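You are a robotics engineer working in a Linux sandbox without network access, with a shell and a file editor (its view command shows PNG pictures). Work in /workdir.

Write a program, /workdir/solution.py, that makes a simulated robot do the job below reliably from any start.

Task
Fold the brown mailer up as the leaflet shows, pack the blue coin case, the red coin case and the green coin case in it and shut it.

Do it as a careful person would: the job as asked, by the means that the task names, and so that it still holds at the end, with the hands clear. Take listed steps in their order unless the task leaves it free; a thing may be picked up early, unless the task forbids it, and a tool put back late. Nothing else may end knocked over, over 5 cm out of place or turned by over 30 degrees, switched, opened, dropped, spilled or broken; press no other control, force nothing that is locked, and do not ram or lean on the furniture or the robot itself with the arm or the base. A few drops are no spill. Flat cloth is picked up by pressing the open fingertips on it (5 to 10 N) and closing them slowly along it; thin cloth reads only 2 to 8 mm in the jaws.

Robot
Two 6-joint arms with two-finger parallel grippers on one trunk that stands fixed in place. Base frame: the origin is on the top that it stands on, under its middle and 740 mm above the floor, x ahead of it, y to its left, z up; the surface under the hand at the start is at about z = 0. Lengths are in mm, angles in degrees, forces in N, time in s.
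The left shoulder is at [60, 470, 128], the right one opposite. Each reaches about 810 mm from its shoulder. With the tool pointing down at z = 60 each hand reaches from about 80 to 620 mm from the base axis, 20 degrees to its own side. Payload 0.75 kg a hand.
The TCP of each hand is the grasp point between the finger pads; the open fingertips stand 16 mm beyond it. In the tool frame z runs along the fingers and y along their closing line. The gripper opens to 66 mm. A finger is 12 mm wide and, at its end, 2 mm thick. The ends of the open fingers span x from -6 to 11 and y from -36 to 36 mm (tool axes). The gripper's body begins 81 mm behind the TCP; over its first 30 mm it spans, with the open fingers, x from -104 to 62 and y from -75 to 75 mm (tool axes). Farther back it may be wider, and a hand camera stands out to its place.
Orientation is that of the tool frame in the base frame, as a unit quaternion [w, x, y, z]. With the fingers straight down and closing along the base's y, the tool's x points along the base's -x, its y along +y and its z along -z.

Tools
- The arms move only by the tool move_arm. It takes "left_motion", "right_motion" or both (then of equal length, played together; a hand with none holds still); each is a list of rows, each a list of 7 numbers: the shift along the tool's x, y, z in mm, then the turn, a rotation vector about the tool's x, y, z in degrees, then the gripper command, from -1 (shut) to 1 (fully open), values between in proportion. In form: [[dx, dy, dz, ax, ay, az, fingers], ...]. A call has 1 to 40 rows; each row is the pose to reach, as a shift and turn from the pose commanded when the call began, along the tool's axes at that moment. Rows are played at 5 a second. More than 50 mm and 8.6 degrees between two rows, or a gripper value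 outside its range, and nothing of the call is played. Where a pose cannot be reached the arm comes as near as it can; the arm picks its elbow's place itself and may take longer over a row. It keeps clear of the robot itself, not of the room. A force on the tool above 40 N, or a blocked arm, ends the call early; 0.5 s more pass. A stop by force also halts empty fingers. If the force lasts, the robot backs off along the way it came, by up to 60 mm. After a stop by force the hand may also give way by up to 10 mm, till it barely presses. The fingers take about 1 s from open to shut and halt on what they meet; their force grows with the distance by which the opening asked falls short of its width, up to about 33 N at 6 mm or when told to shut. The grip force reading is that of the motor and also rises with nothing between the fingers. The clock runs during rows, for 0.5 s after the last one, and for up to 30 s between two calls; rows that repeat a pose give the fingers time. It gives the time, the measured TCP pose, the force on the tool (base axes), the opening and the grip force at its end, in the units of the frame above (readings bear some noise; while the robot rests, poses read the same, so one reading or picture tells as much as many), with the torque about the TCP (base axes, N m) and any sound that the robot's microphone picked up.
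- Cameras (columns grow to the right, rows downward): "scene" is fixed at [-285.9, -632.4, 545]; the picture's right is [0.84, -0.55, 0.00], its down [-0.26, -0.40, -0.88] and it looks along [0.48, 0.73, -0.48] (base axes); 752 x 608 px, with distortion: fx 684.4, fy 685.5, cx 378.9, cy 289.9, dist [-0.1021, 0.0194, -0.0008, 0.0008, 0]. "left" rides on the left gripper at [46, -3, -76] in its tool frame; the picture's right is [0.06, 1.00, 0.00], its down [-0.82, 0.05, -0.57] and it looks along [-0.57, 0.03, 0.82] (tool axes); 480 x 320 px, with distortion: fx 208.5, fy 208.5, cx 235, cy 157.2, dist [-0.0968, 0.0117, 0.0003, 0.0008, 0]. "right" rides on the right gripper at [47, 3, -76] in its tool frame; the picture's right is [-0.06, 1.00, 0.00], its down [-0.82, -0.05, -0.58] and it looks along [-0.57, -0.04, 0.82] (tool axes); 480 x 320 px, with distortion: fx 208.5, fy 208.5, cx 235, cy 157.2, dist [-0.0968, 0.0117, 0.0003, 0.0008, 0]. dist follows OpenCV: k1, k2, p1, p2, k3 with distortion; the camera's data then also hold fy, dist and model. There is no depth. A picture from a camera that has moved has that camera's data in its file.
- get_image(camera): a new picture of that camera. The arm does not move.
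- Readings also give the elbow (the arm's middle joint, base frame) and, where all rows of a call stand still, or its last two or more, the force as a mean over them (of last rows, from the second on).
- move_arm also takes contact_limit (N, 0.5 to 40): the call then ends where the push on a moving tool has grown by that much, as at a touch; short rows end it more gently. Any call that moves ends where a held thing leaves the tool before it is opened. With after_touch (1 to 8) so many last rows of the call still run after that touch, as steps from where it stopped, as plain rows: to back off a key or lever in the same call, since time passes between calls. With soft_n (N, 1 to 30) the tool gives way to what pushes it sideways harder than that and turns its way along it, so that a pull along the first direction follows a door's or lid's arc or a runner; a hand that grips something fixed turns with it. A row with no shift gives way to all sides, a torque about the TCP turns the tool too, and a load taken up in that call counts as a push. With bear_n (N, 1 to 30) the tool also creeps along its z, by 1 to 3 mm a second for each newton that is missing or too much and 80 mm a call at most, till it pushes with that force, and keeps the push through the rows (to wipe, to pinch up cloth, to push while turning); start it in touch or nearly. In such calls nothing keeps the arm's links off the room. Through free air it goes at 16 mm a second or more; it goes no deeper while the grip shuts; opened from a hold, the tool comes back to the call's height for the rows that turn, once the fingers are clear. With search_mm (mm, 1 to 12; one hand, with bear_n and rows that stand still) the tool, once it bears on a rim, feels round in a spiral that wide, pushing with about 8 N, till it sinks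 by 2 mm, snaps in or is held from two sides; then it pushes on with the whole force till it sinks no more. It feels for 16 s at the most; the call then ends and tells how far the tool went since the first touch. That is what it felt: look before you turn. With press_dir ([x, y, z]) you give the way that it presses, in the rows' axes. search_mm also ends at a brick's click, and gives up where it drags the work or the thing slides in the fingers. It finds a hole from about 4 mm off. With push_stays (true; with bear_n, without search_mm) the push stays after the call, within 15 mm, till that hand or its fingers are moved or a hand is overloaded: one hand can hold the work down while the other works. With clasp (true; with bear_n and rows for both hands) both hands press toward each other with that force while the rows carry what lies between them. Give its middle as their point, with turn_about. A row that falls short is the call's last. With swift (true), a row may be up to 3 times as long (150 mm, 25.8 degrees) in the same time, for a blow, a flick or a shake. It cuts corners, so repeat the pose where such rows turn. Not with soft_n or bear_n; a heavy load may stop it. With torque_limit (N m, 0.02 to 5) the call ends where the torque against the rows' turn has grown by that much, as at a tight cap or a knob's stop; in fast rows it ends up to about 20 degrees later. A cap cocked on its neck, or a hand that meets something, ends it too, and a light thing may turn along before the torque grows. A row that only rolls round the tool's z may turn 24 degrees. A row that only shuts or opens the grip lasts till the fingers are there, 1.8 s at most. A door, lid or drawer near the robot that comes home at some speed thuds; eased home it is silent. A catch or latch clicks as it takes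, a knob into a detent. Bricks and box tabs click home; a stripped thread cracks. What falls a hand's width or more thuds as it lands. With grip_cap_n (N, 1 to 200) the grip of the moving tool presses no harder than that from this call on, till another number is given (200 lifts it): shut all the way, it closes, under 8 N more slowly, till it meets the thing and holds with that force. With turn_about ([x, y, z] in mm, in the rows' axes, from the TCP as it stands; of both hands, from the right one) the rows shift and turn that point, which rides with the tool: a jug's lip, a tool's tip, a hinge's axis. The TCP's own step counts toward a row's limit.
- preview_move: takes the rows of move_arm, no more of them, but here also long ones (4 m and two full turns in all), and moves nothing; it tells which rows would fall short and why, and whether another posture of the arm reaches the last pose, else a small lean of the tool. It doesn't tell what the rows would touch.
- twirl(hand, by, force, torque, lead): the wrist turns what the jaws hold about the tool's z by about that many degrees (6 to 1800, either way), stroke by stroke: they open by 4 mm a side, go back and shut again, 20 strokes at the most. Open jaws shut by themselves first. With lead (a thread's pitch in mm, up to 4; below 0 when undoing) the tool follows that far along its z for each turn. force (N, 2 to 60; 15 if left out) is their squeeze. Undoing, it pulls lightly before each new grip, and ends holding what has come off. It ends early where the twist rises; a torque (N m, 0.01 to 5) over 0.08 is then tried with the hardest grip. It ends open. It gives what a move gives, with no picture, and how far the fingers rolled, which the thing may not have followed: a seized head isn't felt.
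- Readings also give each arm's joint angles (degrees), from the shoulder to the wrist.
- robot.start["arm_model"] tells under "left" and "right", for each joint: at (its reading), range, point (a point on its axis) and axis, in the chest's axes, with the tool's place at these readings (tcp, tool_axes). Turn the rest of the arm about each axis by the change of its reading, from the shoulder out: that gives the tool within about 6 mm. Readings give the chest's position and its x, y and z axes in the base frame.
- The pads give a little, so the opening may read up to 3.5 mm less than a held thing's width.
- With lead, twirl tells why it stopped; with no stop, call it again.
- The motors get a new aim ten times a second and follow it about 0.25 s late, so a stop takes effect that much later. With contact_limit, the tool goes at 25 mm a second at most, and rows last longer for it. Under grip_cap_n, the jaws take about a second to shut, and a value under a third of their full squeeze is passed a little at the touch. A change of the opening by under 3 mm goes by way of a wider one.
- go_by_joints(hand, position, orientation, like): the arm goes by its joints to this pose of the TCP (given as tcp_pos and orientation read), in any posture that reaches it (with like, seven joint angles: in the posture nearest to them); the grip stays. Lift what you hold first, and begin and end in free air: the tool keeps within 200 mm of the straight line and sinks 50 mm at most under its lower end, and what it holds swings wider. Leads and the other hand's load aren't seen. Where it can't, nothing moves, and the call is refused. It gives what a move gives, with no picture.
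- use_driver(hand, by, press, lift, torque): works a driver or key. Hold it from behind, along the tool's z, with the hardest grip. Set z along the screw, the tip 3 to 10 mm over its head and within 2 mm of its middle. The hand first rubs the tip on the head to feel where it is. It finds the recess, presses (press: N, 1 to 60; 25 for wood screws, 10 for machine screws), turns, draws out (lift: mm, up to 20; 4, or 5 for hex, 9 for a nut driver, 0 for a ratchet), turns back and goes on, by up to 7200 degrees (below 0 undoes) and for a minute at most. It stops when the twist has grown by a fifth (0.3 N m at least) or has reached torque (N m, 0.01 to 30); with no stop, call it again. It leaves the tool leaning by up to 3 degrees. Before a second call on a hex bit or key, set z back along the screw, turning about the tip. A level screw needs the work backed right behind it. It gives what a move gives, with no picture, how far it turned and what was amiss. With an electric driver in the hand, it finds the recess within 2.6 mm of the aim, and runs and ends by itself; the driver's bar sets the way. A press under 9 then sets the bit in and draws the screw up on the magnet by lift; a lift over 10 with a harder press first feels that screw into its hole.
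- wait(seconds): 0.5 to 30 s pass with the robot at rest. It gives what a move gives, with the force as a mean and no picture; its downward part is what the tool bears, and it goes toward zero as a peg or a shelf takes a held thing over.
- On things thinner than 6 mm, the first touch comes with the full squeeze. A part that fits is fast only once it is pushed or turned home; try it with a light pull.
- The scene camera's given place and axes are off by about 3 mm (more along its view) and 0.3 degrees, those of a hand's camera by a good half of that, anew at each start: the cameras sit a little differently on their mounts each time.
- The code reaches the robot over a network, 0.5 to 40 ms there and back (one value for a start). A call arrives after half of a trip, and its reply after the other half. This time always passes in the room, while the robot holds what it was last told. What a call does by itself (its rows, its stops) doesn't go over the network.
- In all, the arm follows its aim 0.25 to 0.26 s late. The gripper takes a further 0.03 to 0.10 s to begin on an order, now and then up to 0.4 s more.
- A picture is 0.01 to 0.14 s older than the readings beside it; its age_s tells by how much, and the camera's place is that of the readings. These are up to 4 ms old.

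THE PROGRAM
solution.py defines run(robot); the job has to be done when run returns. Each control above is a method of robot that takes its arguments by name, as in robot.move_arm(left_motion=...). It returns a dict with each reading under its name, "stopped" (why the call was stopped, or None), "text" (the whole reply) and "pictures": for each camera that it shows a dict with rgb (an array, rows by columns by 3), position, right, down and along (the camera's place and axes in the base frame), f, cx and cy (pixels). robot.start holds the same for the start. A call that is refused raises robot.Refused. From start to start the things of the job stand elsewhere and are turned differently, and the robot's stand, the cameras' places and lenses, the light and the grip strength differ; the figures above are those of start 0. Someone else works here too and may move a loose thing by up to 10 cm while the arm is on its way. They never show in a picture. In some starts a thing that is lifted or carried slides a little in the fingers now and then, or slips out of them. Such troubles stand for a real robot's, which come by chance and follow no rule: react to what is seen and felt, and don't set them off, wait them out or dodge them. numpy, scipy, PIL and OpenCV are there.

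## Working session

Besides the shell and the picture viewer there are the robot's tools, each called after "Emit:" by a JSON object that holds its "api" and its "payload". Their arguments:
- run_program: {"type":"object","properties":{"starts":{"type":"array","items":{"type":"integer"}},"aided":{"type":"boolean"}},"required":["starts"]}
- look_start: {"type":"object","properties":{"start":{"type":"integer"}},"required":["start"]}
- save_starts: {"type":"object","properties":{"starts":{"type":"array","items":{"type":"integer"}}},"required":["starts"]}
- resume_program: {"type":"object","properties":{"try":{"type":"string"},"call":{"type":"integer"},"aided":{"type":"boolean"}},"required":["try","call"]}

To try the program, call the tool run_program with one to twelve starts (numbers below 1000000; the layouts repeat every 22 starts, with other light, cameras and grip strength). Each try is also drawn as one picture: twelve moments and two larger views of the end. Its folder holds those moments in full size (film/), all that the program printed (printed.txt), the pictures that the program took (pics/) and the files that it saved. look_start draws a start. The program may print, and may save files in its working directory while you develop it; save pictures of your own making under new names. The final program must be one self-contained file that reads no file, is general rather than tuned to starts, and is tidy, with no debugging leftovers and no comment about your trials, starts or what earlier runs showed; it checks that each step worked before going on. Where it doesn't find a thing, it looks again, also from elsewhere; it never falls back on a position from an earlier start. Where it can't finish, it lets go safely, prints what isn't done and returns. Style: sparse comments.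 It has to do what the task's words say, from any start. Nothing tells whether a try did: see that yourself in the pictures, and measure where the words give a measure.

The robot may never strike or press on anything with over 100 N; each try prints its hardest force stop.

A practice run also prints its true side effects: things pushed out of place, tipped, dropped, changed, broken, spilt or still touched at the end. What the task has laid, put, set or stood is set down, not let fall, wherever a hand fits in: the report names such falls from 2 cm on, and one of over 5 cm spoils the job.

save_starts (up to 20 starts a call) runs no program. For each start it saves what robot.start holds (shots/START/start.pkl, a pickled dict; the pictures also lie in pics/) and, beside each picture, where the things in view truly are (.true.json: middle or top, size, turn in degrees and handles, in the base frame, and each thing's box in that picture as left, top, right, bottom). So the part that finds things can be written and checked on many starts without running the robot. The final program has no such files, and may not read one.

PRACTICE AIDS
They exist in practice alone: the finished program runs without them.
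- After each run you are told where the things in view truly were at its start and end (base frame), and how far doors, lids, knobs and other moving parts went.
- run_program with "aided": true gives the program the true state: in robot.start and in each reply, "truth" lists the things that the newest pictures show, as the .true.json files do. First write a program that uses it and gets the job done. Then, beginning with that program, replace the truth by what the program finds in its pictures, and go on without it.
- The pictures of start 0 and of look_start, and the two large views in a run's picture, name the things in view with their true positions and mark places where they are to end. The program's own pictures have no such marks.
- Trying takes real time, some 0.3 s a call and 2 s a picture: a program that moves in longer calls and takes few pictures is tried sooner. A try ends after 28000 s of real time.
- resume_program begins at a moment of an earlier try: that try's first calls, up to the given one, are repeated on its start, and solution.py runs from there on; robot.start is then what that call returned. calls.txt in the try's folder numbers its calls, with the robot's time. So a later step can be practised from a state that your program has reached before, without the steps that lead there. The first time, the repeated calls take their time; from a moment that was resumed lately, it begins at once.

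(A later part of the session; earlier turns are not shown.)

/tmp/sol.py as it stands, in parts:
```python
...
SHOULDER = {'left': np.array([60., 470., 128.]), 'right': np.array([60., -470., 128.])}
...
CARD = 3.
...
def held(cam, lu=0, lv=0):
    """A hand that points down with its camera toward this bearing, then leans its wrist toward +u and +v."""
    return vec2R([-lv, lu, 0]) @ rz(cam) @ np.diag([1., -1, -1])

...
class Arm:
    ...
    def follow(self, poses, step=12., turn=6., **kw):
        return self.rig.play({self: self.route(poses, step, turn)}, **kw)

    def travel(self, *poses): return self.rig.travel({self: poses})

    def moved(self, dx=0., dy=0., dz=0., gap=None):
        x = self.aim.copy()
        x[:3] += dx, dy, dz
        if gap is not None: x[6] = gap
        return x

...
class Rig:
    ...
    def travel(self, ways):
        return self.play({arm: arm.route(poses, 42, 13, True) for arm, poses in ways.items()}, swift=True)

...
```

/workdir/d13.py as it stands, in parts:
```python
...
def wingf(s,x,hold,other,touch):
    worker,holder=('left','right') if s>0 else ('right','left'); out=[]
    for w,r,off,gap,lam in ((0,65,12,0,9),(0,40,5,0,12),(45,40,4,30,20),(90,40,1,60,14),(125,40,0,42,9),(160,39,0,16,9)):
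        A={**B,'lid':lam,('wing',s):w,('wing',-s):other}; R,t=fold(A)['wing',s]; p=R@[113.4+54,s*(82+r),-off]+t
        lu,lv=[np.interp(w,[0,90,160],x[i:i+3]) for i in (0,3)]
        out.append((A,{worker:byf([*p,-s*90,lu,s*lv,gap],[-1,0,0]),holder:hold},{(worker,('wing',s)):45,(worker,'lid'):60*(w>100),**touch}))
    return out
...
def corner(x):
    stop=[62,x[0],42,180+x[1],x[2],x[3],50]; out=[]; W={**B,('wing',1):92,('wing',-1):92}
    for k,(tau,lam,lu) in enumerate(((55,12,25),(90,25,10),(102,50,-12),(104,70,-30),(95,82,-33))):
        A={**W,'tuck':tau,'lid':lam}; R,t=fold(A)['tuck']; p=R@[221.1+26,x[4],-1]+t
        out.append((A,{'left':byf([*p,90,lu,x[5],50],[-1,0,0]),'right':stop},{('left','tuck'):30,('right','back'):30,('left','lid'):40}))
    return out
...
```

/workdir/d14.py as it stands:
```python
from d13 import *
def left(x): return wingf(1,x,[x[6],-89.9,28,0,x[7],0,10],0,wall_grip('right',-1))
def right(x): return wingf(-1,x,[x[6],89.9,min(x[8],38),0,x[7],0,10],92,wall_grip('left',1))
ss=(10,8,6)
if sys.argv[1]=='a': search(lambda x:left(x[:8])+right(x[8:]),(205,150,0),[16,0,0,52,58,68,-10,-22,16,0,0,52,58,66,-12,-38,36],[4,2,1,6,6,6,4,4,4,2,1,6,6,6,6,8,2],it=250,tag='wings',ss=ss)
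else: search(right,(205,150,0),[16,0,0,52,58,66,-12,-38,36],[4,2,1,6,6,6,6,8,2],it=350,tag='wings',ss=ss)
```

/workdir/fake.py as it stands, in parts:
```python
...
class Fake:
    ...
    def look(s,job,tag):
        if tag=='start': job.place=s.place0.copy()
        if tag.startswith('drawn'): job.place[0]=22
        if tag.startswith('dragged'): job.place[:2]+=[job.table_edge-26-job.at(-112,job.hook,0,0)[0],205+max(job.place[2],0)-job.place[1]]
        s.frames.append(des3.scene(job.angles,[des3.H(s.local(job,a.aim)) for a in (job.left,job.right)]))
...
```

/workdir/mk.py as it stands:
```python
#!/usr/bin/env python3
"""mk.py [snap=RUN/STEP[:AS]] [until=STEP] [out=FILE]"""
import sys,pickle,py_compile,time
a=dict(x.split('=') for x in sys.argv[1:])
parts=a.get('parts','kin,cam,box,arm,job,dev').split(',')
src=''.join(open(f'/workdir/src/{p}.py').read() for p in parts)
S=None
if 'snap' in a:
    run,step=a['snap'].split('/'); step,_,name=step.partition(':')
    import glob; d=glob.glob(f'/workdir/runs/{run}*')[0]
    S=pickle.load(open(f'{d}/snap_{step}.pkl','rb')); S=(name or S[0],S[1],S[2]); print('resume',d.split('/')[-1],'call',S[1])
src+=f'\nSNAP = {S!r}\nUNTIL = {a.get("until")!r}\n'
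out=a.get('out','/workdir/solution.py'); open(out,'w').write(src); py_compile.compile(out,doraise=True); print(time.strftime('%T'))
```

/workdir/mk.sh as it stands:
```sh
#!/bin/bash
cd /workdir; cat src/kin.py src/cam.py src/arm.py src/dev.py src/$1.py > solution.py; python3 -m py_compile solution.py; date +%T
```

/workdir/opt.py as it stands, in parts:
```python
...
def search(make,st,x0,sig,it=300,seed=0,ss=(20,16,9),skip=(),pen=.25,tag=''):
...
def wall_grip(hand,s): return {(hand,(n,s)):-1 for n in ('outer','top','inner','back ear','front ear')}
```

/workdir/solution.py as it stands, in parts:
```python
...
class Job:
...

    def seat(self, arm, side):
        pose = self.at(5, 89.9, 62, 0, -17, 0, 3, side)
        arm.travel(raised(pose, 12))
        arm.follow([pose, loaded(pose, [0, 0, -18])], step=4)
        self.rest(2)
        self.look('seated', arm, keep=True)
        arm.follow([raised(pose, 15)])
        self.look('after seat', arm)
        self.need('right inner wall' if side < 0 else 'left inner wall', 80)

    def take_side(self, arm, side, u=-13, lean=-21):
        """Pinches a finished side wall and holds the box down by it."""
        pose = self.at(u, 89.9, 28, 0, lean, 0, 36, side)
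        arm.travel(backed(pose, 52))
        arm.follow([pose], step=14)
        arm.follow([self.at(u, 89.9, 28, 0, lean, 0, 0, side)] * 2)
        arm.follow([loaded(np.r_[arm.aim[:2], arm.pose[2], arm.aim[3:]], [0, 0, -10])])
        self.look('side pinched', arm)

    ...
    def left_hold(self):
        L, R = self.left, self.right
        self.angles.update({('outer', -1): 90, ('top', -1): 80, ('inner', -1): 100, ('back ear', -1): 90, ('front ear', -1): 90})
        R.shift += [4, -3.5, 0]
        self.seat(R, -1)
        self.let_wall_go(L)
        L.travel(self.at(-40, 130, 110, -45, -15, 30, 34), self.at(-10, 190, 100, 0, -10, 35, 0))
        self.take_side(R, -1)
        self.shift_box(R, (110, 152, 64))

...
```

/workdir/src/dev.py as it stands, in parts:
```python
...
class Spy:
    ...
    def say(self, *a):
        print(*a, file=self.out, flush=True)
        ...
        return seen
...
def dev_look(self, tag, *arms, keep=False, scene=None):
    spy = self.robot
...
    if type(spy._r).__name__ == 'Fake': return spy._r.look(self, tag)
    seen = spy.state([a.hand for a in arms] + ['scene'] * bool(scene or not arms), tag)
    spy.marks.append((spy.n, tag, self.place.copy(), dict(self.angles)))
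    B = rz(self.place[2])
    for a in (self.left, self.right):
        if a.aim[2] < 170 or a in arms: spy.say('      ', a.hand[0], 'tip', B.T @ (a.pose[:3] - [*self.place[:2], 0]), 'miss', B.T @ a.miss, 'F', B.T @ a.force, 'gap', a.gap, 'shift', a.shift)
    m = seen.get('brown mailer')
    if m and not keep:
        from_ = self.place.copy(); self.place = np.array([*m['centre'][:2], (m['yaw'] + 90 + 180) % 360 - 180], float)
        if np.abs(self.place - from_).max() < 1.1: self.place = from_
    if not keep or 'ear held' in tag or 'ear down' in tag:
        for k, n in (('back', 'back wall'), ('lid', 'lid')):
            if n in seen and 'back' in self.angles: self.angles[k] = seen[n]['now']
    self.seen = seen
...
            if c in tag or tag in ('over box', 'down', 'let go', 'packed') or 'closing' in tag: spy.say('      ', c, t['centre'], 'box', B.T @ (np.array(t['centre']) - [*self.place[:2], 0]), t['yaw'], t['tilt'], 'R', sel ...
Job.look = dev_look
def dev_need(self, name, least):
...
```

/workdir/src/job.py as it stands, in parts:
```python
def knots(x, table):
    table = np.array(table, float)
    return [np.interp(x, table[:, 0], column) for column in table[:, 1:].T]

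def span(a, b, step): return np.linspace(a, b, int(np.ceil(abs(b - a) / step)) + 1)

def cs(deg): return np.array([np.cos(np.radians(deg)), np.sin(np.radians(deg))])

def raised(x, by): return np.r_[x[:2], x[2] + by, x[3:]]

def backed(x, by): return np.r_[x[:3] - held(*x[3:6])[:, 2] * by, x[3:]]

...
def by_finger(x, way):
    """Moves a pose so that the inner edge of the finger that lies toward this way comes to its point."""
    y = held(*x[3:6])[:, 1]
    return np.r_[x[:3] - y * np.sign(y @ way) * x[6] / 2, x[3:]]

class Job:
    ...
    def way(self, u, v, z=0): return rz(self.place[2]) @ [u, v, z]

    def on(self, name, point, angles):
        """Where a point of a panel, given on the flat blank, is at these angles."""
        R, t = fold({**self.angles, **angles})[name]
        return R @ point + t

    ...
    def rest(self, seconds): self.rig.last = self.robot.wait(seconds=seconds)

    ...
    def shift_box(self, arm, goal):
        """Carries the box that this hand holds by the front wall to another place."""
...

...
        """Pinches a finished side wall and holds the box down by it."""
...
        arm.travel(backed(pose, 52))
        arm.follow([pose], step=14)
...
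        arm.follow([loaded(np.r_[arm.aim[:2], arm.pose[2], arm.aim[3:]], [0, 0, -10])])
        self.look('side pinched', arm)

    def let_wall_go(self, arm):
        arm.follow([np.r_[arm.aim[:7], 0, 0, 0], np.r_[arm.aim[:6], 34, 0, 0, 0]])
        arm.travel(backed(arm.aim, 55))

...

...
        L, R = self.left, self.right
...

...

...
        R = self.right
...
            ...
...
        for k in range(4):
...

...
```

```bash
cd /workdir && python3 - <<'E'
import re
s=open('src/job.py').read()
a=s.index("    def seat(self"); b=s.index("    def take_side(")
s=s[:a]+s[b:]
s=s.replace("        R.shift += [4, -3.5, 0]\n        self.seat(R, -1)\n","")
s=s.replace("def take_side(self, arm, side, u=-13, lean=-21):","def take_side(self, arm, side, u=-13, lean=-21, z=28):")
s=s.replace("pose = self.at(u, 89.9, 28, 0, lean, 0, 36, side)","pose = self.at(u, 89.9, z, 0, lean, 0, 36, side)")
s=s.replace("arm.follow([self.at(u, 89.9, 28, 0, lean, 0, 0, side)] * 2)","arm.follow([self.at(u, 89.9, z, 0, lean, 0, 0, side)] * 2)")
a=s.index("    STEPS = (")
s=s[:a]+'''    def to_packing(self):
        L, R = self.left, self.right
        L.travel(self.at(-10, 150, 130, 0, -10, 10, 34), np.array([30, 265, 250, 60, -5, -5, 34, 0, 0, 0]))
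        self.shift_box(R, (130, 125, 60))
        self.let_wall_go(R)
        R.travel(np.array([235, -40, 110, 20, -14, -5, 66, 0, 0, 0]))

    def case_grip(self, colour):
        x, y, z, yaw = self.cases[colour]
        home = SHOULDER['right'][:2]
        azimuth = np.degrees(np.arctan2(y - home[1], x - home[0]))
        def room(pose):
            body = np.array([[a, b, c] for a, c in ((62, -90), (-110, -108), (-110, -160), (0, -96)) for b in np.linspace(-62, 62, 5)])
            at = (body @ held(*pose[3:6]).T + pose[:3])[:, :2]
            return min(np.hypot(*at.T).min() - 23, np.hypot(*(at - home).T).min() - 125, 45)
        options = []
        for turn in range(0, 360, 90 if colour == 'green' else 180):
            along = (yaw + turn - azimuth) % 360 - 360
            cam = azimuth + np.clip(along, -349, -11)
            pose = np.array([x, y, z - 5, cam, *(-15 * cs(cam)), 66, 0, 0, 0])
            options.append((room(pose) - abs(cam - 60) / 30 - abs(cam - azimuth - along), pose))
        return max(options, key=lambda o: o[0])[1]

    def pack(self, colour, v, floor):
        R = self.right
        clear = lambda cam, z, gap: np.array([225, -110, z, cam, *(-15 * cs(cam)), gap, 0, 0, 0])
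        grip = self.case_grip(colour)
        R.travel(clear(R.aim[3], 100, 66), clear((R.aim[3] + grip[3]) / 2, 100, 66), clear(grip[3], 100, 66), raised(grip, 70))
        self.look('over ' + colour, R)
        grip = self.case_grip(colour)
        R.follow([raised(grip, 25), grip], step=14)
        self.look('at ' + colour, R)
        R.follow([np.r_[grip[:6], 0, 0, 0, 0]] * 2)
        self.look('holding ' + colour, R)
        spot = self.at(2, v, floor + 3, 0, -15, 0, 0)
        turns = [clear(cam, 40, 0) for cam in span(grip[3], spot[3], 25)]
        R.follow([R.moved(dz=33)] + turns + [self.at(-110, -60, 45, 0, -15, 0, 0), self.at(-115, v, 80, 0, -15, 0, 0), self.at(2, v, 80, 0, -15, 0, 0)], step=25, turn=8)
        self.look('over box', R)
        R.follow([raised(spot, 5)], step=14)
        R.follow([spot], step=3)
        self.look('down', R)
        R.follow([R.moved(gap=60)] * 2)
        self.look('let go', R)
        R.travel(raised(R.aim, 78 - floor), self.at(-70, -70, 100, 0, -15, 0, 66))
        self.look('packed', R)

    def pack_blue(self): self.pack('blue', 28, CARD)
    def pack_red(self): self.pack('red', -28, CARD)
    def pack_green(self): self.pack('green', 0, CARD + 16)

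    def to_lid(self):
        R = self.right
        self.take_side(R, -1)
        self.shift_box(R, (225, 138, 3))

    def wing(self, arm, side):
        def pose(angle, r=40, off=None):
            lid, away, gap, lu, lv = knots(angle, [(0, 3, 5, 0, 16, 52), (45, 11, 4, 30, 8, 55), (90, 5, 1, 60, 0, 59), (125, 0, 0, 42, 0, 65), (160, 0, 0, 16, 0, 70)])
            tip = self.on(('wing', 1), [113.4 + 54, 82 + r, -(off or away)], {('wing', 1): angle, 'lid': self.angles['lid'] + lid})
            return by_finger(self.at(*tip, -90, lu, lv, gap, side), self.way(-1, 0))
        arm.travel(pose(0, 85, 16))
        self.look('before wing', arm)
        arm.follow([pose(0, 40, 16)] + [pose(a) for a in span(0, 45, 10)], step=10)
        self.look('wing 45', arm, keep=True)
        arm.follow([pose(a) for a in span(45, 90, 10)], step=10)
        self.look('wing 90', arm, keep=True)
        arm.follow([pose(a) for a in span(90, 160, 10)], step=8)
        self.rest(3)
        self.look('wing held', arm, keep=True)
        arm.follow([pose(a) for a in span(160, 80, 10)], step=10)
        arm.travel(backed(arm.aim, 70))
        self.look('wing free', arm)

    def left_wing(self):
        self.left.travel(self.at(-20, 170, 240, -20, 0, 20, 0), self.at(60, 190, 190, -90, 12, 45, 0))
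        self.wing(self.left, 1)
        self.angles['wing', 1] = 92

    def right_wing(self):
        L, R = self.left, self.right
        L.travel(self.at(-40, 170, 120, -45, -20, 30, 36), self.at(-45, 100, 90, 0, -36, 0, 36))
        self.take_side(L, 1, -8, -36, 37)
        self.let_wall_go(R)
        R.travel(self.at(-20, 170, 120, -45, -5, 30, 0, -1), self.at(50, 190, 130, -90, 12, 48, 0, -1))
        self.wing(R, -1)
        self.angles['wing', -1] = 92

    def to_closing(self):
        L, R = self.left, self.right
        R.travel(self.at(100, 200, 130, -110, 25, 40, 50, -1))
        self.shift_box(L, (195, 157, -28))
        R.travel(self.at(130, -110, 90, -180, 45, -20, 50))
        stop = self.at(*self.on('back', [55.5 + 42, -14, -2], {}), -183, 47, -14, 50)
        R.follow([stop + np.r_[self.way(25, 0, 8), np.zeros(7)], stop], step=12)
        self.look('backstop', R)
        self.let_wall_go(L)

    def tuck(self):
        L = self.left
        def pose(angle, gap, r=20):
            lid = np.interp(angle, [50, 100], [self.angles['lid'], 3])
            tip = self.on('tuck', [221.1 + r, 0, 1.5], {'tuck': angle, 'lid': lid})
            return self.at(*tip, 90, 90 - self.angles['back'] - lid - angle, 4, gap)
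        L.travel(self.at(-70, 110, 170, 30, -25, 0, 40), self.at(-30, 40, 260, 90, -10, 4, 40), pose(0, 40, 75))
        self.look('over tuck', L)
        L.follow([pose(0, 40), pose(0, 0), pose(0, 0)], step=12)
        self.look('tuck pinched', L, keep=True)
        L.follow([pose(a, 0) for a in span(0, 50, 10)], turn=6)
        self.look('tuck 50', L, keep=True)
        L.follow([pose(a, 0) for a in span(50, 100, 10)], turn=6)
        self.rest(2)
        self.look('tuck held', L, keep=True)
        L.follow([pose(a, 0) for a in span(100, 60, 10)], turn=6)
        L.follow([pose(60, 40), pose(60, 40), pose(60, 40, 80)], step=14)
        self.look('tuck free', L)
        self.angles['tuck'] = 55

    def close(self):
        L = self.left
        def pose(k, off=1, gap=50):
            tuck, lid, lean = knots(k, [(0, 55, self.angles['lid'], 25), (1, 90, 25, 10), (2, 102, 50, -12), (3, 104, 70, -30), (4, 95, 82, -33)])
            tip = self.on('tuck', [221.1 + 26, 0, -off], {'tuck': tuck, 'lid': lid})
            return by_finger(self.at(*tip, 90, lean, 4, gap), self.way(-1, 0))
        L.travel(self.at(-30, 0, 250, 90, -10, 4, 50), pose(0, 25))
        self.look('over lid', L)
        for k in range(4):
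            L.follow([pose(k + t) for t in np.linspace(0, 1, 6)], step=7, turn=4)
            self.look('closing %d' % (k + 1), L, keep=True, scene=True)

    STEPS = ('free_of_cloth', 'lay_out', 'front_wall', 'to_station', 'crease_back', 'back_wall', 'press_back', 'right_hold', 'right_ears', 'right_wall', 'right_click', 'left_hold', 'left_ears', 'left_wall',
             'to_packing', 'pack_blue', 'pack_red', 'pack_green', 'to_lid', 'left_wing', 'right_wing', 'to_closing', 'tuck', 'close')
'''
open('src/job.py','w').write(s)
s=open('src/dev.py').read()
s=s.replace("    self.seen = seen\n","""    self.seen = seen
    if not hasattr(self, 'cases'): self.cases = dict(CASES)
    for c in CASES:
        t = seen.get(c + ' coin case')
        if t and 'yaw' in t:
            self.cases[c] = (*t['centre'], t['yaw'])
            if c in tag or tag in ('over box', 'down', 'let go', 'packed') or 'closing' in tag: spy.say('      ', c, t['centre'], 'box', B.T @ (np.array(t['centre']) - [*self.place[:2], 0]), t['yaw'], t['tilt'], 'R', self.right.pose)
""")
s=s.replace("def dev_look(","CASES = {'blue': (214, -195, 12, 118), 'red': (137, -232, 12, 110), 'green': (60, -268, 12, 121)}\ndef dev_look(")
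s=s.replace("    if type(spy._r).__name__ == 'Fake': return","    if not hasattr(self, 'cases'): self.cases = dict(CASES)\n    if type(spy._r).__name__ == 'Fake': return")
open('src/dev.py','w').write(s)
E
python3 fake.py snap=047/end:to_packing lim=14
```

```text
  t=0 to_packing swift n=8 L:pole=-1@0
  t=4 let_wall_go<to_packing  n=3 R:front/g-1=10@2
  t=5 let_wall_go<to_packing swift n=4 R:outerR/f1=11@0 R:topR/f1=11@0 R:innerR/f-1=12@0 R:front/f-1=13@0
  t=14 pack<pack_blue  n=35 R:pole=-28@29 R:lim=12@20
  t=22 pack<pack_blue  n=5 R:pole=2@0
  t=23 pack<pack_blue  n=2 R:pole=2@0
  t=24 pack<pack_blue  n=4 R:innerL/g-1=2@3 R:topL/g-1=2@3 R:pole=2@0
  t=26 pack<pack_blue swift n=7 R:pole=-21@3 R:topL/g-1=5@0 R:innerL/g-1=5@0 R:front earL/g-1=9@0 R:outerL/f-1=11@0
  t=27 pack<pack_red swift n=20 R:lim=11@3
  t=35 pack<pack_red  n=37 R:pole=-17@31 R:lim=11@23
  t=43 pack<pack_red  n=5 R:pole=7@0
  t=44 pack<pack_red  n=2 R:pole=7@0
  t=45 pack<pack_red  n=4 R:innerR/g1=2@3 R:topR/g1=2@3 R:pole=7@0
  t=46 pack<pack_red swift n=6 R:pole=4@2 R:innerR/g1=5@0 R:topR/g1=5@0 R:front earR/g1=8@0 R:outerR/f1=11@0
  t=48 pack<pack_green swift n=21 R:lim=11@3
  t=56 pack<pack_green  n=39 R:pole=-20@37 R:lim=10@25
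  t=64 pack<pack_green  n=4 R:pole=2@0
  t=66 pack<pack_green  n=2 R:pole=2@0
  t=67 pack<pack_green  n=4 R:pole=2@0
  t=68 pack<pack_green swift n=6 R:pole=-13@2
  t=70 take_side<to_lid swift n=4 R:outerR/f1=13@3 R:topR/f1=13@3 R:innerR/f-1=13@3
  t=78 left_wing swift n=14 L:lim=-6@7 L:near=8@5
ERROR
== to_packing 266 0.0
== pack_blue 272 8.200000000000001
== pack_red 280 27.4
== pack_green 288 48.199999999999996
== to_lid 296 69.60000000000001
== left_wing 302 78.2
Traceback (most recent call last):
  File "<string>", line 964, in run
  File "<string>", line 829, in left_wing
  File "<string>", line 258, in travel
  File "<string>", line 317, in travel
  File "/workdir/fake.py", line 57, in play2
    return play(self,rows,**kw)
  File "<string>", line 321, in play
  File "<string>", line 246, in commands
  File "<string>", line 215, in solve
Stuck: the left arm cannot reach [206. 310. 234. -26.   0.  23.]
```

```bash
cd /workdir && sed -i 's/byf(\[\*p,-s\*90,/byf([*p,s*90,/' d13.py && sed -i 's/^else: search.*/else: search(lambda x:left(x[:8])+right(x[8:]),(225,140,5),[14,0,0,58,63,68,-10,-22,14,0,0,58,62,66,-8,-36,37],[4,2,1,6,6,6,4,4,4,2,1,6,6,6,3,3,1],it=300,tag="wings",ss=ss,seed=1)/' d14.py && (python3 d14.py a > /tmp/w.txt 2>&1 & python3 d14.py b > /tmp/t.txt 2>&1; wait; cat /tmp/w.txt /tmp/t.txt)
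```

```text
wings score -0.7 station [217. 152.  -1.] [ 14.  -2.   0.  49.  62.  66. -10. -19.  19.   1.   0.  54.  65.  67.  -8. -38.  38.] 
      L:front/f1=9@6 R:front/g-1=12@0 L:tuck/f-1=17@5 L:wingL/cam=17@9 R:lid/g-1=18@10 R:tuck/f-1=18@11 L:tuck/g1=19@4 L:wingL/f1=21@5 R:wingR/cam=21@2
wings score 0.3 station [228. 152.   4.] [ 16.   1.   1.  59.  65.  68. -13. -23.  14.  -0.  -0.  59.  66.  66.  -7. -35.  38.] 
      R:front/f-1=12@0 L:front/f-1=12@6 L:wingL/cam=13@7 R:tuck/f-1=17@11 R:lid/g-1=18@10 L:lid/g1=18@4 L:tuck/f-1=19@5 R:wingR/f-1=21@11 R:tuck/g-1=21@10
```

```bash
cd /workdir && python3 - <<'E'
s=open('src/job.py').read()
s=s.replace("L.travel(self.at(-10, 150, 130, 0, -10, 10, 34), np.array([30, 265, 250, 60, -5, -5, 34, 0, 0, 0]))","L.travel(self.at(-10, 130, 130, 0, -8, 0, 34), np.array([40, 265, 250, 60, -5, -5, 34, 0, 0, 0]))")
s=s.replace("self.shift_box(R, (130, 125, 60))","self.shift_box(R, (146, 128, 61))")
s=s.replace("[self.at(-110, -60, 45, 0, -15, 0, 0), self.at(-115, v, 80, 0, -15, 0, 0), self.at(2, v, 80, 0, -15, 0, 0)]","[self.at(-35, -150, 45, 0, -15, 0, 0), self.at(-20, -130, 76, 0, -15, 0, 0), self.at(0, v, 76, 0, -15, 0, 0)]")
s=s.replace("R.follow([R.moved(gap=60)] * 2)","R.follow([R.moved(gap=54)] * 2)")
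s=s.replace("R.travel(raised(R.aim, 78 - floor), self.at(-70, -70, 100, 0, -15, 0, 66))","R.travel(raised(R.aim, 78 - floor), self.at(-25, -110, 100, 0, -15, 0, 66))")
s=s.replace("'blue', 28","'blue', 27").replace("'red', -28","'red', -27").replace("(225, 138, 3)","(226, 150, 3)")
s=s.replace("[(0, 3, 5, 0, 16, 52), (45, 11, 4, 30, 8, 55), (90, 5, 1, 60, 0, 59), (125, 0, 0, 42, 0, 65), (160, 0, 0, 16, 0, 70)]","[(0, 3, 5, 0, 15, 58), (45, 11, 4, 30, 8, 62), (90, 5, 1, 60, 0, 65), (125, 0, 0, 42, 0, 66), (160, 0, 0, 16, 0, 67)]")
s=s.replace("self.at(*tip, -90, lu, lv, gap, side), self.way(-1, 0))","self.at(*tip, 90, lu, lv, gap, side), self.way(-1, 0))")
s=s.replace("self.left.travel(self.at(-20, 170, 240, -20, 0, 20, 0), self.at(60, 190, 190, -90, 12, 45, 0))","self.left.travel(self.at(-20, 140, 240, 75, 10, 5, 0), self.at(70, 175, 190, 90, 15, 40, 0))")
s=s.replace("L.travel(self.at(-40, 170, 120, -45, -20, 30, 36), self.at(-45, 100, 90, 0, -36, 0, 36))","L.travel(self.at(-10, 160, 150, 60, 0, 25, 36), self.at(-45, 110, 100, 10, -25, 0, 36))")
s=s.replace("R.travel(self.at(-20, 170, 120, -45, -5, 30, 0, -1), self.at(50, 190, 130, -90, 12, 48, 0, -1))","R.travel(self.at(-20, 170, 120, 45, -5, 30, 0, -1), self.at(50, 190, 130, 90, 12, 48, 0, -1))")
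s=s.replace("R.travel(self.at(100, 200, 130, -110, 25, 40, 50, -1))","R.travel(self.at(70, 200, 130, 130, 25, 40, 50, -1))")
open('src/job.py','w').write(s)
E
python3 fake.py snap=047/end:to_packing lim=14
```

```text
  t=0 to_packing swift n=8 L:pole=-1@0
  t=4 let_wall_go<to_packing  n=3 R:front/g-1=10@2
  t=5 let_wall_go<to_packing swift n=4 R:outerR/f1=11@0 R:topR/f1=11@0 R:innerR/f-1=12@0 R:front/f-1=13@0
  t=14 pack<pack_blue  n=34 R:lim=4@20 R:pole=6@32
  t=22 pack<pack_blue  n=5 R:pole=10@0
  t=23 pack<pack_blue  n=2 R:pole=12@0
  t=24 pack<pack_blue  n=4 R:pole=12@0
  t=26 pack<pack_blue swift n=8 R:pole=6@3 R:topL/f-1=8@0 R:innerL/f-1=8@0 R:front earL/g-1=12@0
  t=28 pack<pack_red swift n=20 R:lim=6@3
  t=35 pack<pack_red  n=36 R:lim=4@24
  t=46 pack<pack_red swift n=6 R:topR/g1=8@0 R:innerR/g1=8@0 R:front earR/g1=12@0
  t=48 pack<pack_green swift n=21 R:lim=6@3
  t=56 pack<pack_green  n=38 R:lim=4@25 R:pole=10@37
  t=64 pack<pack_green  n=4 R:pole=10@0
  t=66 pack<pack_green  n=2 R:pole=12@0
  t=66 pack<pack_green  n=4 R:pole=12@0
  t=68 pack<pack_green swift n=7 R:pole=12@0
  t=70 take_side<to_lid swift n=4 R:outerR/f1=13@3 R:topR/f1=13@3 R:innerR/f-1=13@3 R:topR/f-1=14@2
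  t=92 wing<left_wing swift n=4 L:wingL/f1=7@0 L:lid/f1=13@0
  t=93 right_wing swift n=11 L:basel=10@2 L:near=12@5
  t=96 take_side<right_wing swift n=4 L:outerL/f-1=13@3 L:topL/f-1=13@3 L:innerL/f1=13@3
  t=101 let_wall_go<right_wing swift n=4 R:front/f-1=10@0 R:outerR/f1=12@2 R:topR/f1=12@2 R:innerR/f-1=12@0 R:topR/f-1=13@3
  t=116 wing<right_wing swift n=4 R:wingR/f-1=7@0 R:lid/f-1=13@0
  t=128 let_wall_go<to_closing  n=3 L:basel=-10@0
  t=129 let_wall_go<to_closing swift n=4 L:basel=-32@3 L:front/f1=6@0 L:outerL/f-1=12@0 L:topL/f-1=12@0 L:innerL/f1=12@0 L:near=13@3
  t=130 tuck swift n=12 L:basel=-30@0 L:near=8@2
  t=147 close  n=10 hands/cam=14@3
  t=150 close  n=7 L:tuck/g1=-12@6
  t=152 close  n=5 L:tuck/g1=-8@0
== to_packing 266 0.0
== pack_blue 272 8.4
== pack_red 280 27.6
== pack_green 288 48.2
== to_lid 296 69.60000000000001
== left_wing 302 78.2
== right_wing 310 93.1
== to_closing 325 117.69999999999997
== tuck 332 130.0
== close 339 145.0
== end 344 154.50000000000003
```

```bash
cd /workdir && cat > d15.py <<'E'
from d13 import *
def mk(x): return tuck(90,180)(np.r_[x[:6],3])+corner(x[:6])
def hold(x): return [({**B,('wing',1):92,('wing',-1):92},{'left':[-8,89.9,37,0,-36,0,10]},wall_grip('left',1))]
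for st in ([(226,150,3),(215,140,-8)] if sys.argv[1]=='a' else [(205,135,-15),(205,130,-22)]):
    search(lambda x:mk(x)+hold(x),st,[-13,-3,46,-15,-2,4],[6,6,6,6,6,8],it=120,tag='tuck+close',ss=(4,4,0.01))
E
python3 d15.py a > /tmp/w.txt 2>&1 & cd /workdir; python3 d15.py b > /tmp/t.txt 2>&1; wait; cat /tmp/w.txt /tmp/t.txt
```

```text
tuck+close score -62.5 station [226. 150.   3.] [-13.  -3.  46. -15.  -2.   4.] 
      R:reach0=-50@0 R:reach1=-50@1 R:reach2=-50@2 R:reach3=-50@3 R:reach4=-50@4 R:reach5=-50@5 R:reach6=-50@6 R:reach7=-50@7 R:lid/f1=9@0
tuck+close score -62.5 station [215. 140.  -8.] [-13.  -3.  46. -15.  -2.   4.] 
      R:reach0=-50@0 R:reach1=-50@1 R:reach2=-50@2 R:reach3=-50@3 R:reach4=-50@4 R:reach5=-50@5 R:reach6=-50@6 R:reach7=-50@7 R:lid/f1=9@0
tuck+close score 0.3 station [181. 130. -15.] [-16.  -4.  48. -15.  -2.   5.] 
      R:lid/f-1=10@0 L:front/f-1=10@8 L:wingL/cam=14@8 R:table=16@0 L:front/rail=16@2 hands/cam=18@3 R:back/f-1=19@0 R:wingR/f-1=20@2 L:lid/f-1=21@2
tuck+close score 0.6 station [207. 123. -22.] [-14.  -3.  48. -12.  -2.   5.] 
      R:lid/f-1=10@0 L:front/f-1=10@8 L:wingL/cam=14@8 L:front/rail=16@2 card/tray=18@0 hands/cam=18@3 R:table=20@0 L:lid/f-1=21@2 R:back/f-1=22@0
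```

```bash
cd /workdir && python3 - <<'E'
s=open('src/job.py').read()
s=s.replace("(195, 157, -28)","(202, 127, -20)")
s=s.replace("turns = [clear(cam, 40, 0) for cam in span(grip[3], spot[3], 25)]","turns = [clear(cam, 40, 0) for cam in span(grip[3], 35, 25)]")
s=s.replace("[self.at(-35, -150, 45, 0, -15, 0, 0), self.at(-20, -130, 76, 0, -15, 0, 0),","[self.at(-35, -150, 45, -15, -15, 4, 0), self.at(-20, -130, 76, -10, -15, 3, 0),")
s=s.replace("self.at(-25, -110, 100, 0, -15, 0, 66))","self.at(-15, -110, 100, -12, -15, 0, 66))")
s=s.replace("R.travel(clear(R.aim[3], 100, 66), clear((R.aim[3] + grip[3]) / 2, 100, 66), clear(grip[3], 100, 66), raised(grip, 70))","R.travel(*[clear(cam, 100, 66) for cam in span(30, grip[3], 45)], raised(grip, 70))")
open('src/job.py','w').write(s)
E
python3 fake.py snap=047/end:to_packing lim=9 | grep -v ==; ./mk.py snap=047/end:to_packing
```

```text
  t=0 to_packing swift n=8 L:pole=-1@0
  t=14 pack<pack_blue  n=31 R:pole=8@29
  t=25 pack<pack_blue swift n=8 R:topL/f-1=8@0 R:innerL/f-1=8@0
  t=45 pack<pack_red swift n=6 R:topR/f1=8@0 R:innerR/f1=8@0
  t=89 wing<left_wing swift n=4 L:wingL/f1=7@0
  t=114 wing<right_wing swift n=4 R:wingR/f-1=7@0
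  t=125 let_wall_go<to_closing swift n=4 L:front/f1=6@0
  t=146 close  n=7 L:tuck/g1=-12@6
  t=148 close  n=5 L:tuck/g1=-8@0

resume 047_start7 call 266
02:40:45
```

Emit:
{"api": "resume_program", "payload": {"try": "047_start7", "call": 266, "aided": true}}

```text
start 7: the program ran to its end; ended at 462 s after 129 calls; force stops 0; side effects: sale mailer back is still touched; sale mailer lid is still touched; sale mailer flap is still touched; sale mailer does not stay where it was left; sale war set does not stay where it was left; sale pair does not stay where it was left; picture: runs/048_start7/film.png
truly, at the start (base frame, mm): brown mailer middle [127.0, 150.0, 2.0], turned -85.0 degrees; blue coin case middle [214.0, -195.0, 12.0], turned 118.0 degrees; brown mailer inside top [131.0, 151.0, 3.0], turned -85.0 degrees; red coin case middle [137.0, -232.0, 12.0], turned 110.0 degrees; green coin case middle [60.0, -268.0, 12.0], turned 121.0 degrees; brown mailer right lid wing middle [305.0, 63.0, 2.0], turned to -0.0 degrees (shut 90.0, open 0.0); brown mailer right back ear middle [221.0, 44.0, 2.0], turned to -0.0 degrees (shut 90.0, open 0.0); brown tray middle [460.0, -230.0, 15.0], turned -90.0 degrees; brown mailer right wall top middle [142.0, -4.0, 2.0], turned to -0.0 degrees (shut 90.0, open 0.0); brown mailer right outer wall middle [139.0, 28.0, 2.0], turned to 0.0 degrees (shut 90.0, open 0.0); brown mailer right inner wall middle [145.0, -35.0, 2.0], turned to -0.0 degrees (shut 90.0, open 0.0); brown mailer lid middle [294.0, 166.0, 2.0], turned to 0.4 degrees (shut 90.0, open 0.0); brown mailer back wall middle [212.0, 158.0, 2.0], turned to 0.2 degrees (shut 90.0, open 0.0); red cloth middle [432.0, 130.0, 10.0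], its own corners [[385.0, 322.0, 1.0], [374.0, -63.0, 1.0], [503.0, -63.0, 1.0], [478.0, 325.0, 2.0]], 41% lying open; brown mailer tuck flap middle [373.0, 173.0, 3.0], turned to 0.1 degrees (shut 90.0, open 0.0); grey goods tray middle [137.0, -232.0, 6.0], turned 115.0 degrees
truly, at the end (base frame, mm): brown mailer middle [189.0, 133.0, 7.0], turned -110.0 degrees; brown mailer tuck flap middle [140.0, 151.0, 116.0], turned to 51.7 degrees (shut 90.0, open 0.0); brown mailer back wall middle [242.0, 113.0, 31.0], turned to 91.3 degrees (shut 90.0, open 0.0); brown mailer lid middle [204.0, 128.0, 91.0], turned to 57.8 degrees (shut 90.0, open 0.0); brown mailer front wall middle [138.0, 152.0, 41.0], turned to 86.4 degrees (shut 90.0, open 0.0); brown mailer right lid wing middle [162.0, 55.0, 75.0], turned to 88.1 degrees (shut 90.0, open 0.0); brown mailer right wall top middle [162.0, 47.0, 64.0], turned to 93.8 degrees (shut 90.0, open 0.0); brown mailer left wall top middle [225.0, 216.0, 65.0], turned to 77.9 degrees (shut 90.0, open 0.0); brown mailer right inner wall middle [161.0, 51.0, 36.0], turned to 85.5 degrees (shut 90.0, open 0.0); brown mailer right outer wall middle [159.0, 44.0, 36.0], turned to 89.5 degrees (shut 90.0, open 0.0); brown mailer left inner wall middle [221.0, 213.0, 37.0], turned to 101.3 degrees (shut 90.0, open 0.0); brown mailer left outer wall middle [224.0, 220.0, 36.0], turned to 89.6 degrees (shut 90.0, open 0.0); red cloth middle [432.0, 135.0, 7.0], its own corners [[352.0, 305.0, 3.0], [335.0, -10.0, 2.0], [485.0, -71.0, 1.0], [510.0, 318.0, 2.0]], 57% lying open; white push cap middle [350.0, 412.0, 7.0], turned 90.0 degrees; grey goods tray middle [137.0, -232.0, 6.0], turned 115.0 degrees; full nickel tube middle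 [415.0, 412.0, 42.0], turned 90.0 degrees
truly, parts that move: brown mailer right lid wing turns from 90 (shut) to 0 (open) degrees: -0 at the start, -0 to 164.3 on the way, 88.1 at the end; brown mailer right back ear turns from 90 (shut) to 0 (open) degrees: -0 at the start, -0 to 90 on the way, 89.5 at the end; brown mailer right wall top turns from 90 (shut) to 0 (open) degrees: -0 at the start, -0 to 95 on the way, 93.8 at the end; brown mailer right outer wall turns from 90 (shut) to 0 (open) degrees: 0 at the start, 0 to 90.4 on the way, 89.5 at the end; brown mailer right inner wall turns from 90 (shut) to 0 (open) degrees: -0 at the start, -0 to 119.4 on the way, 85.5 at the end; brown mailer lid turns from 90 (shut) to 0 (open) degrees: 0.4 at the start, 0.4 to 57.8 on the way, 57.8 at the end; brown mailer back wall turns from 90 (shut) to 0 (open) degrees: 0.2 at the start, 0.2 to 91.3 on the way, 91.3 at the end; brown mailer tuck flap turns from 90 (shut) to 0 (open) degrees: 0.1 at the start, -0.7 to 103.8 on the way, 51.7 at the end
```

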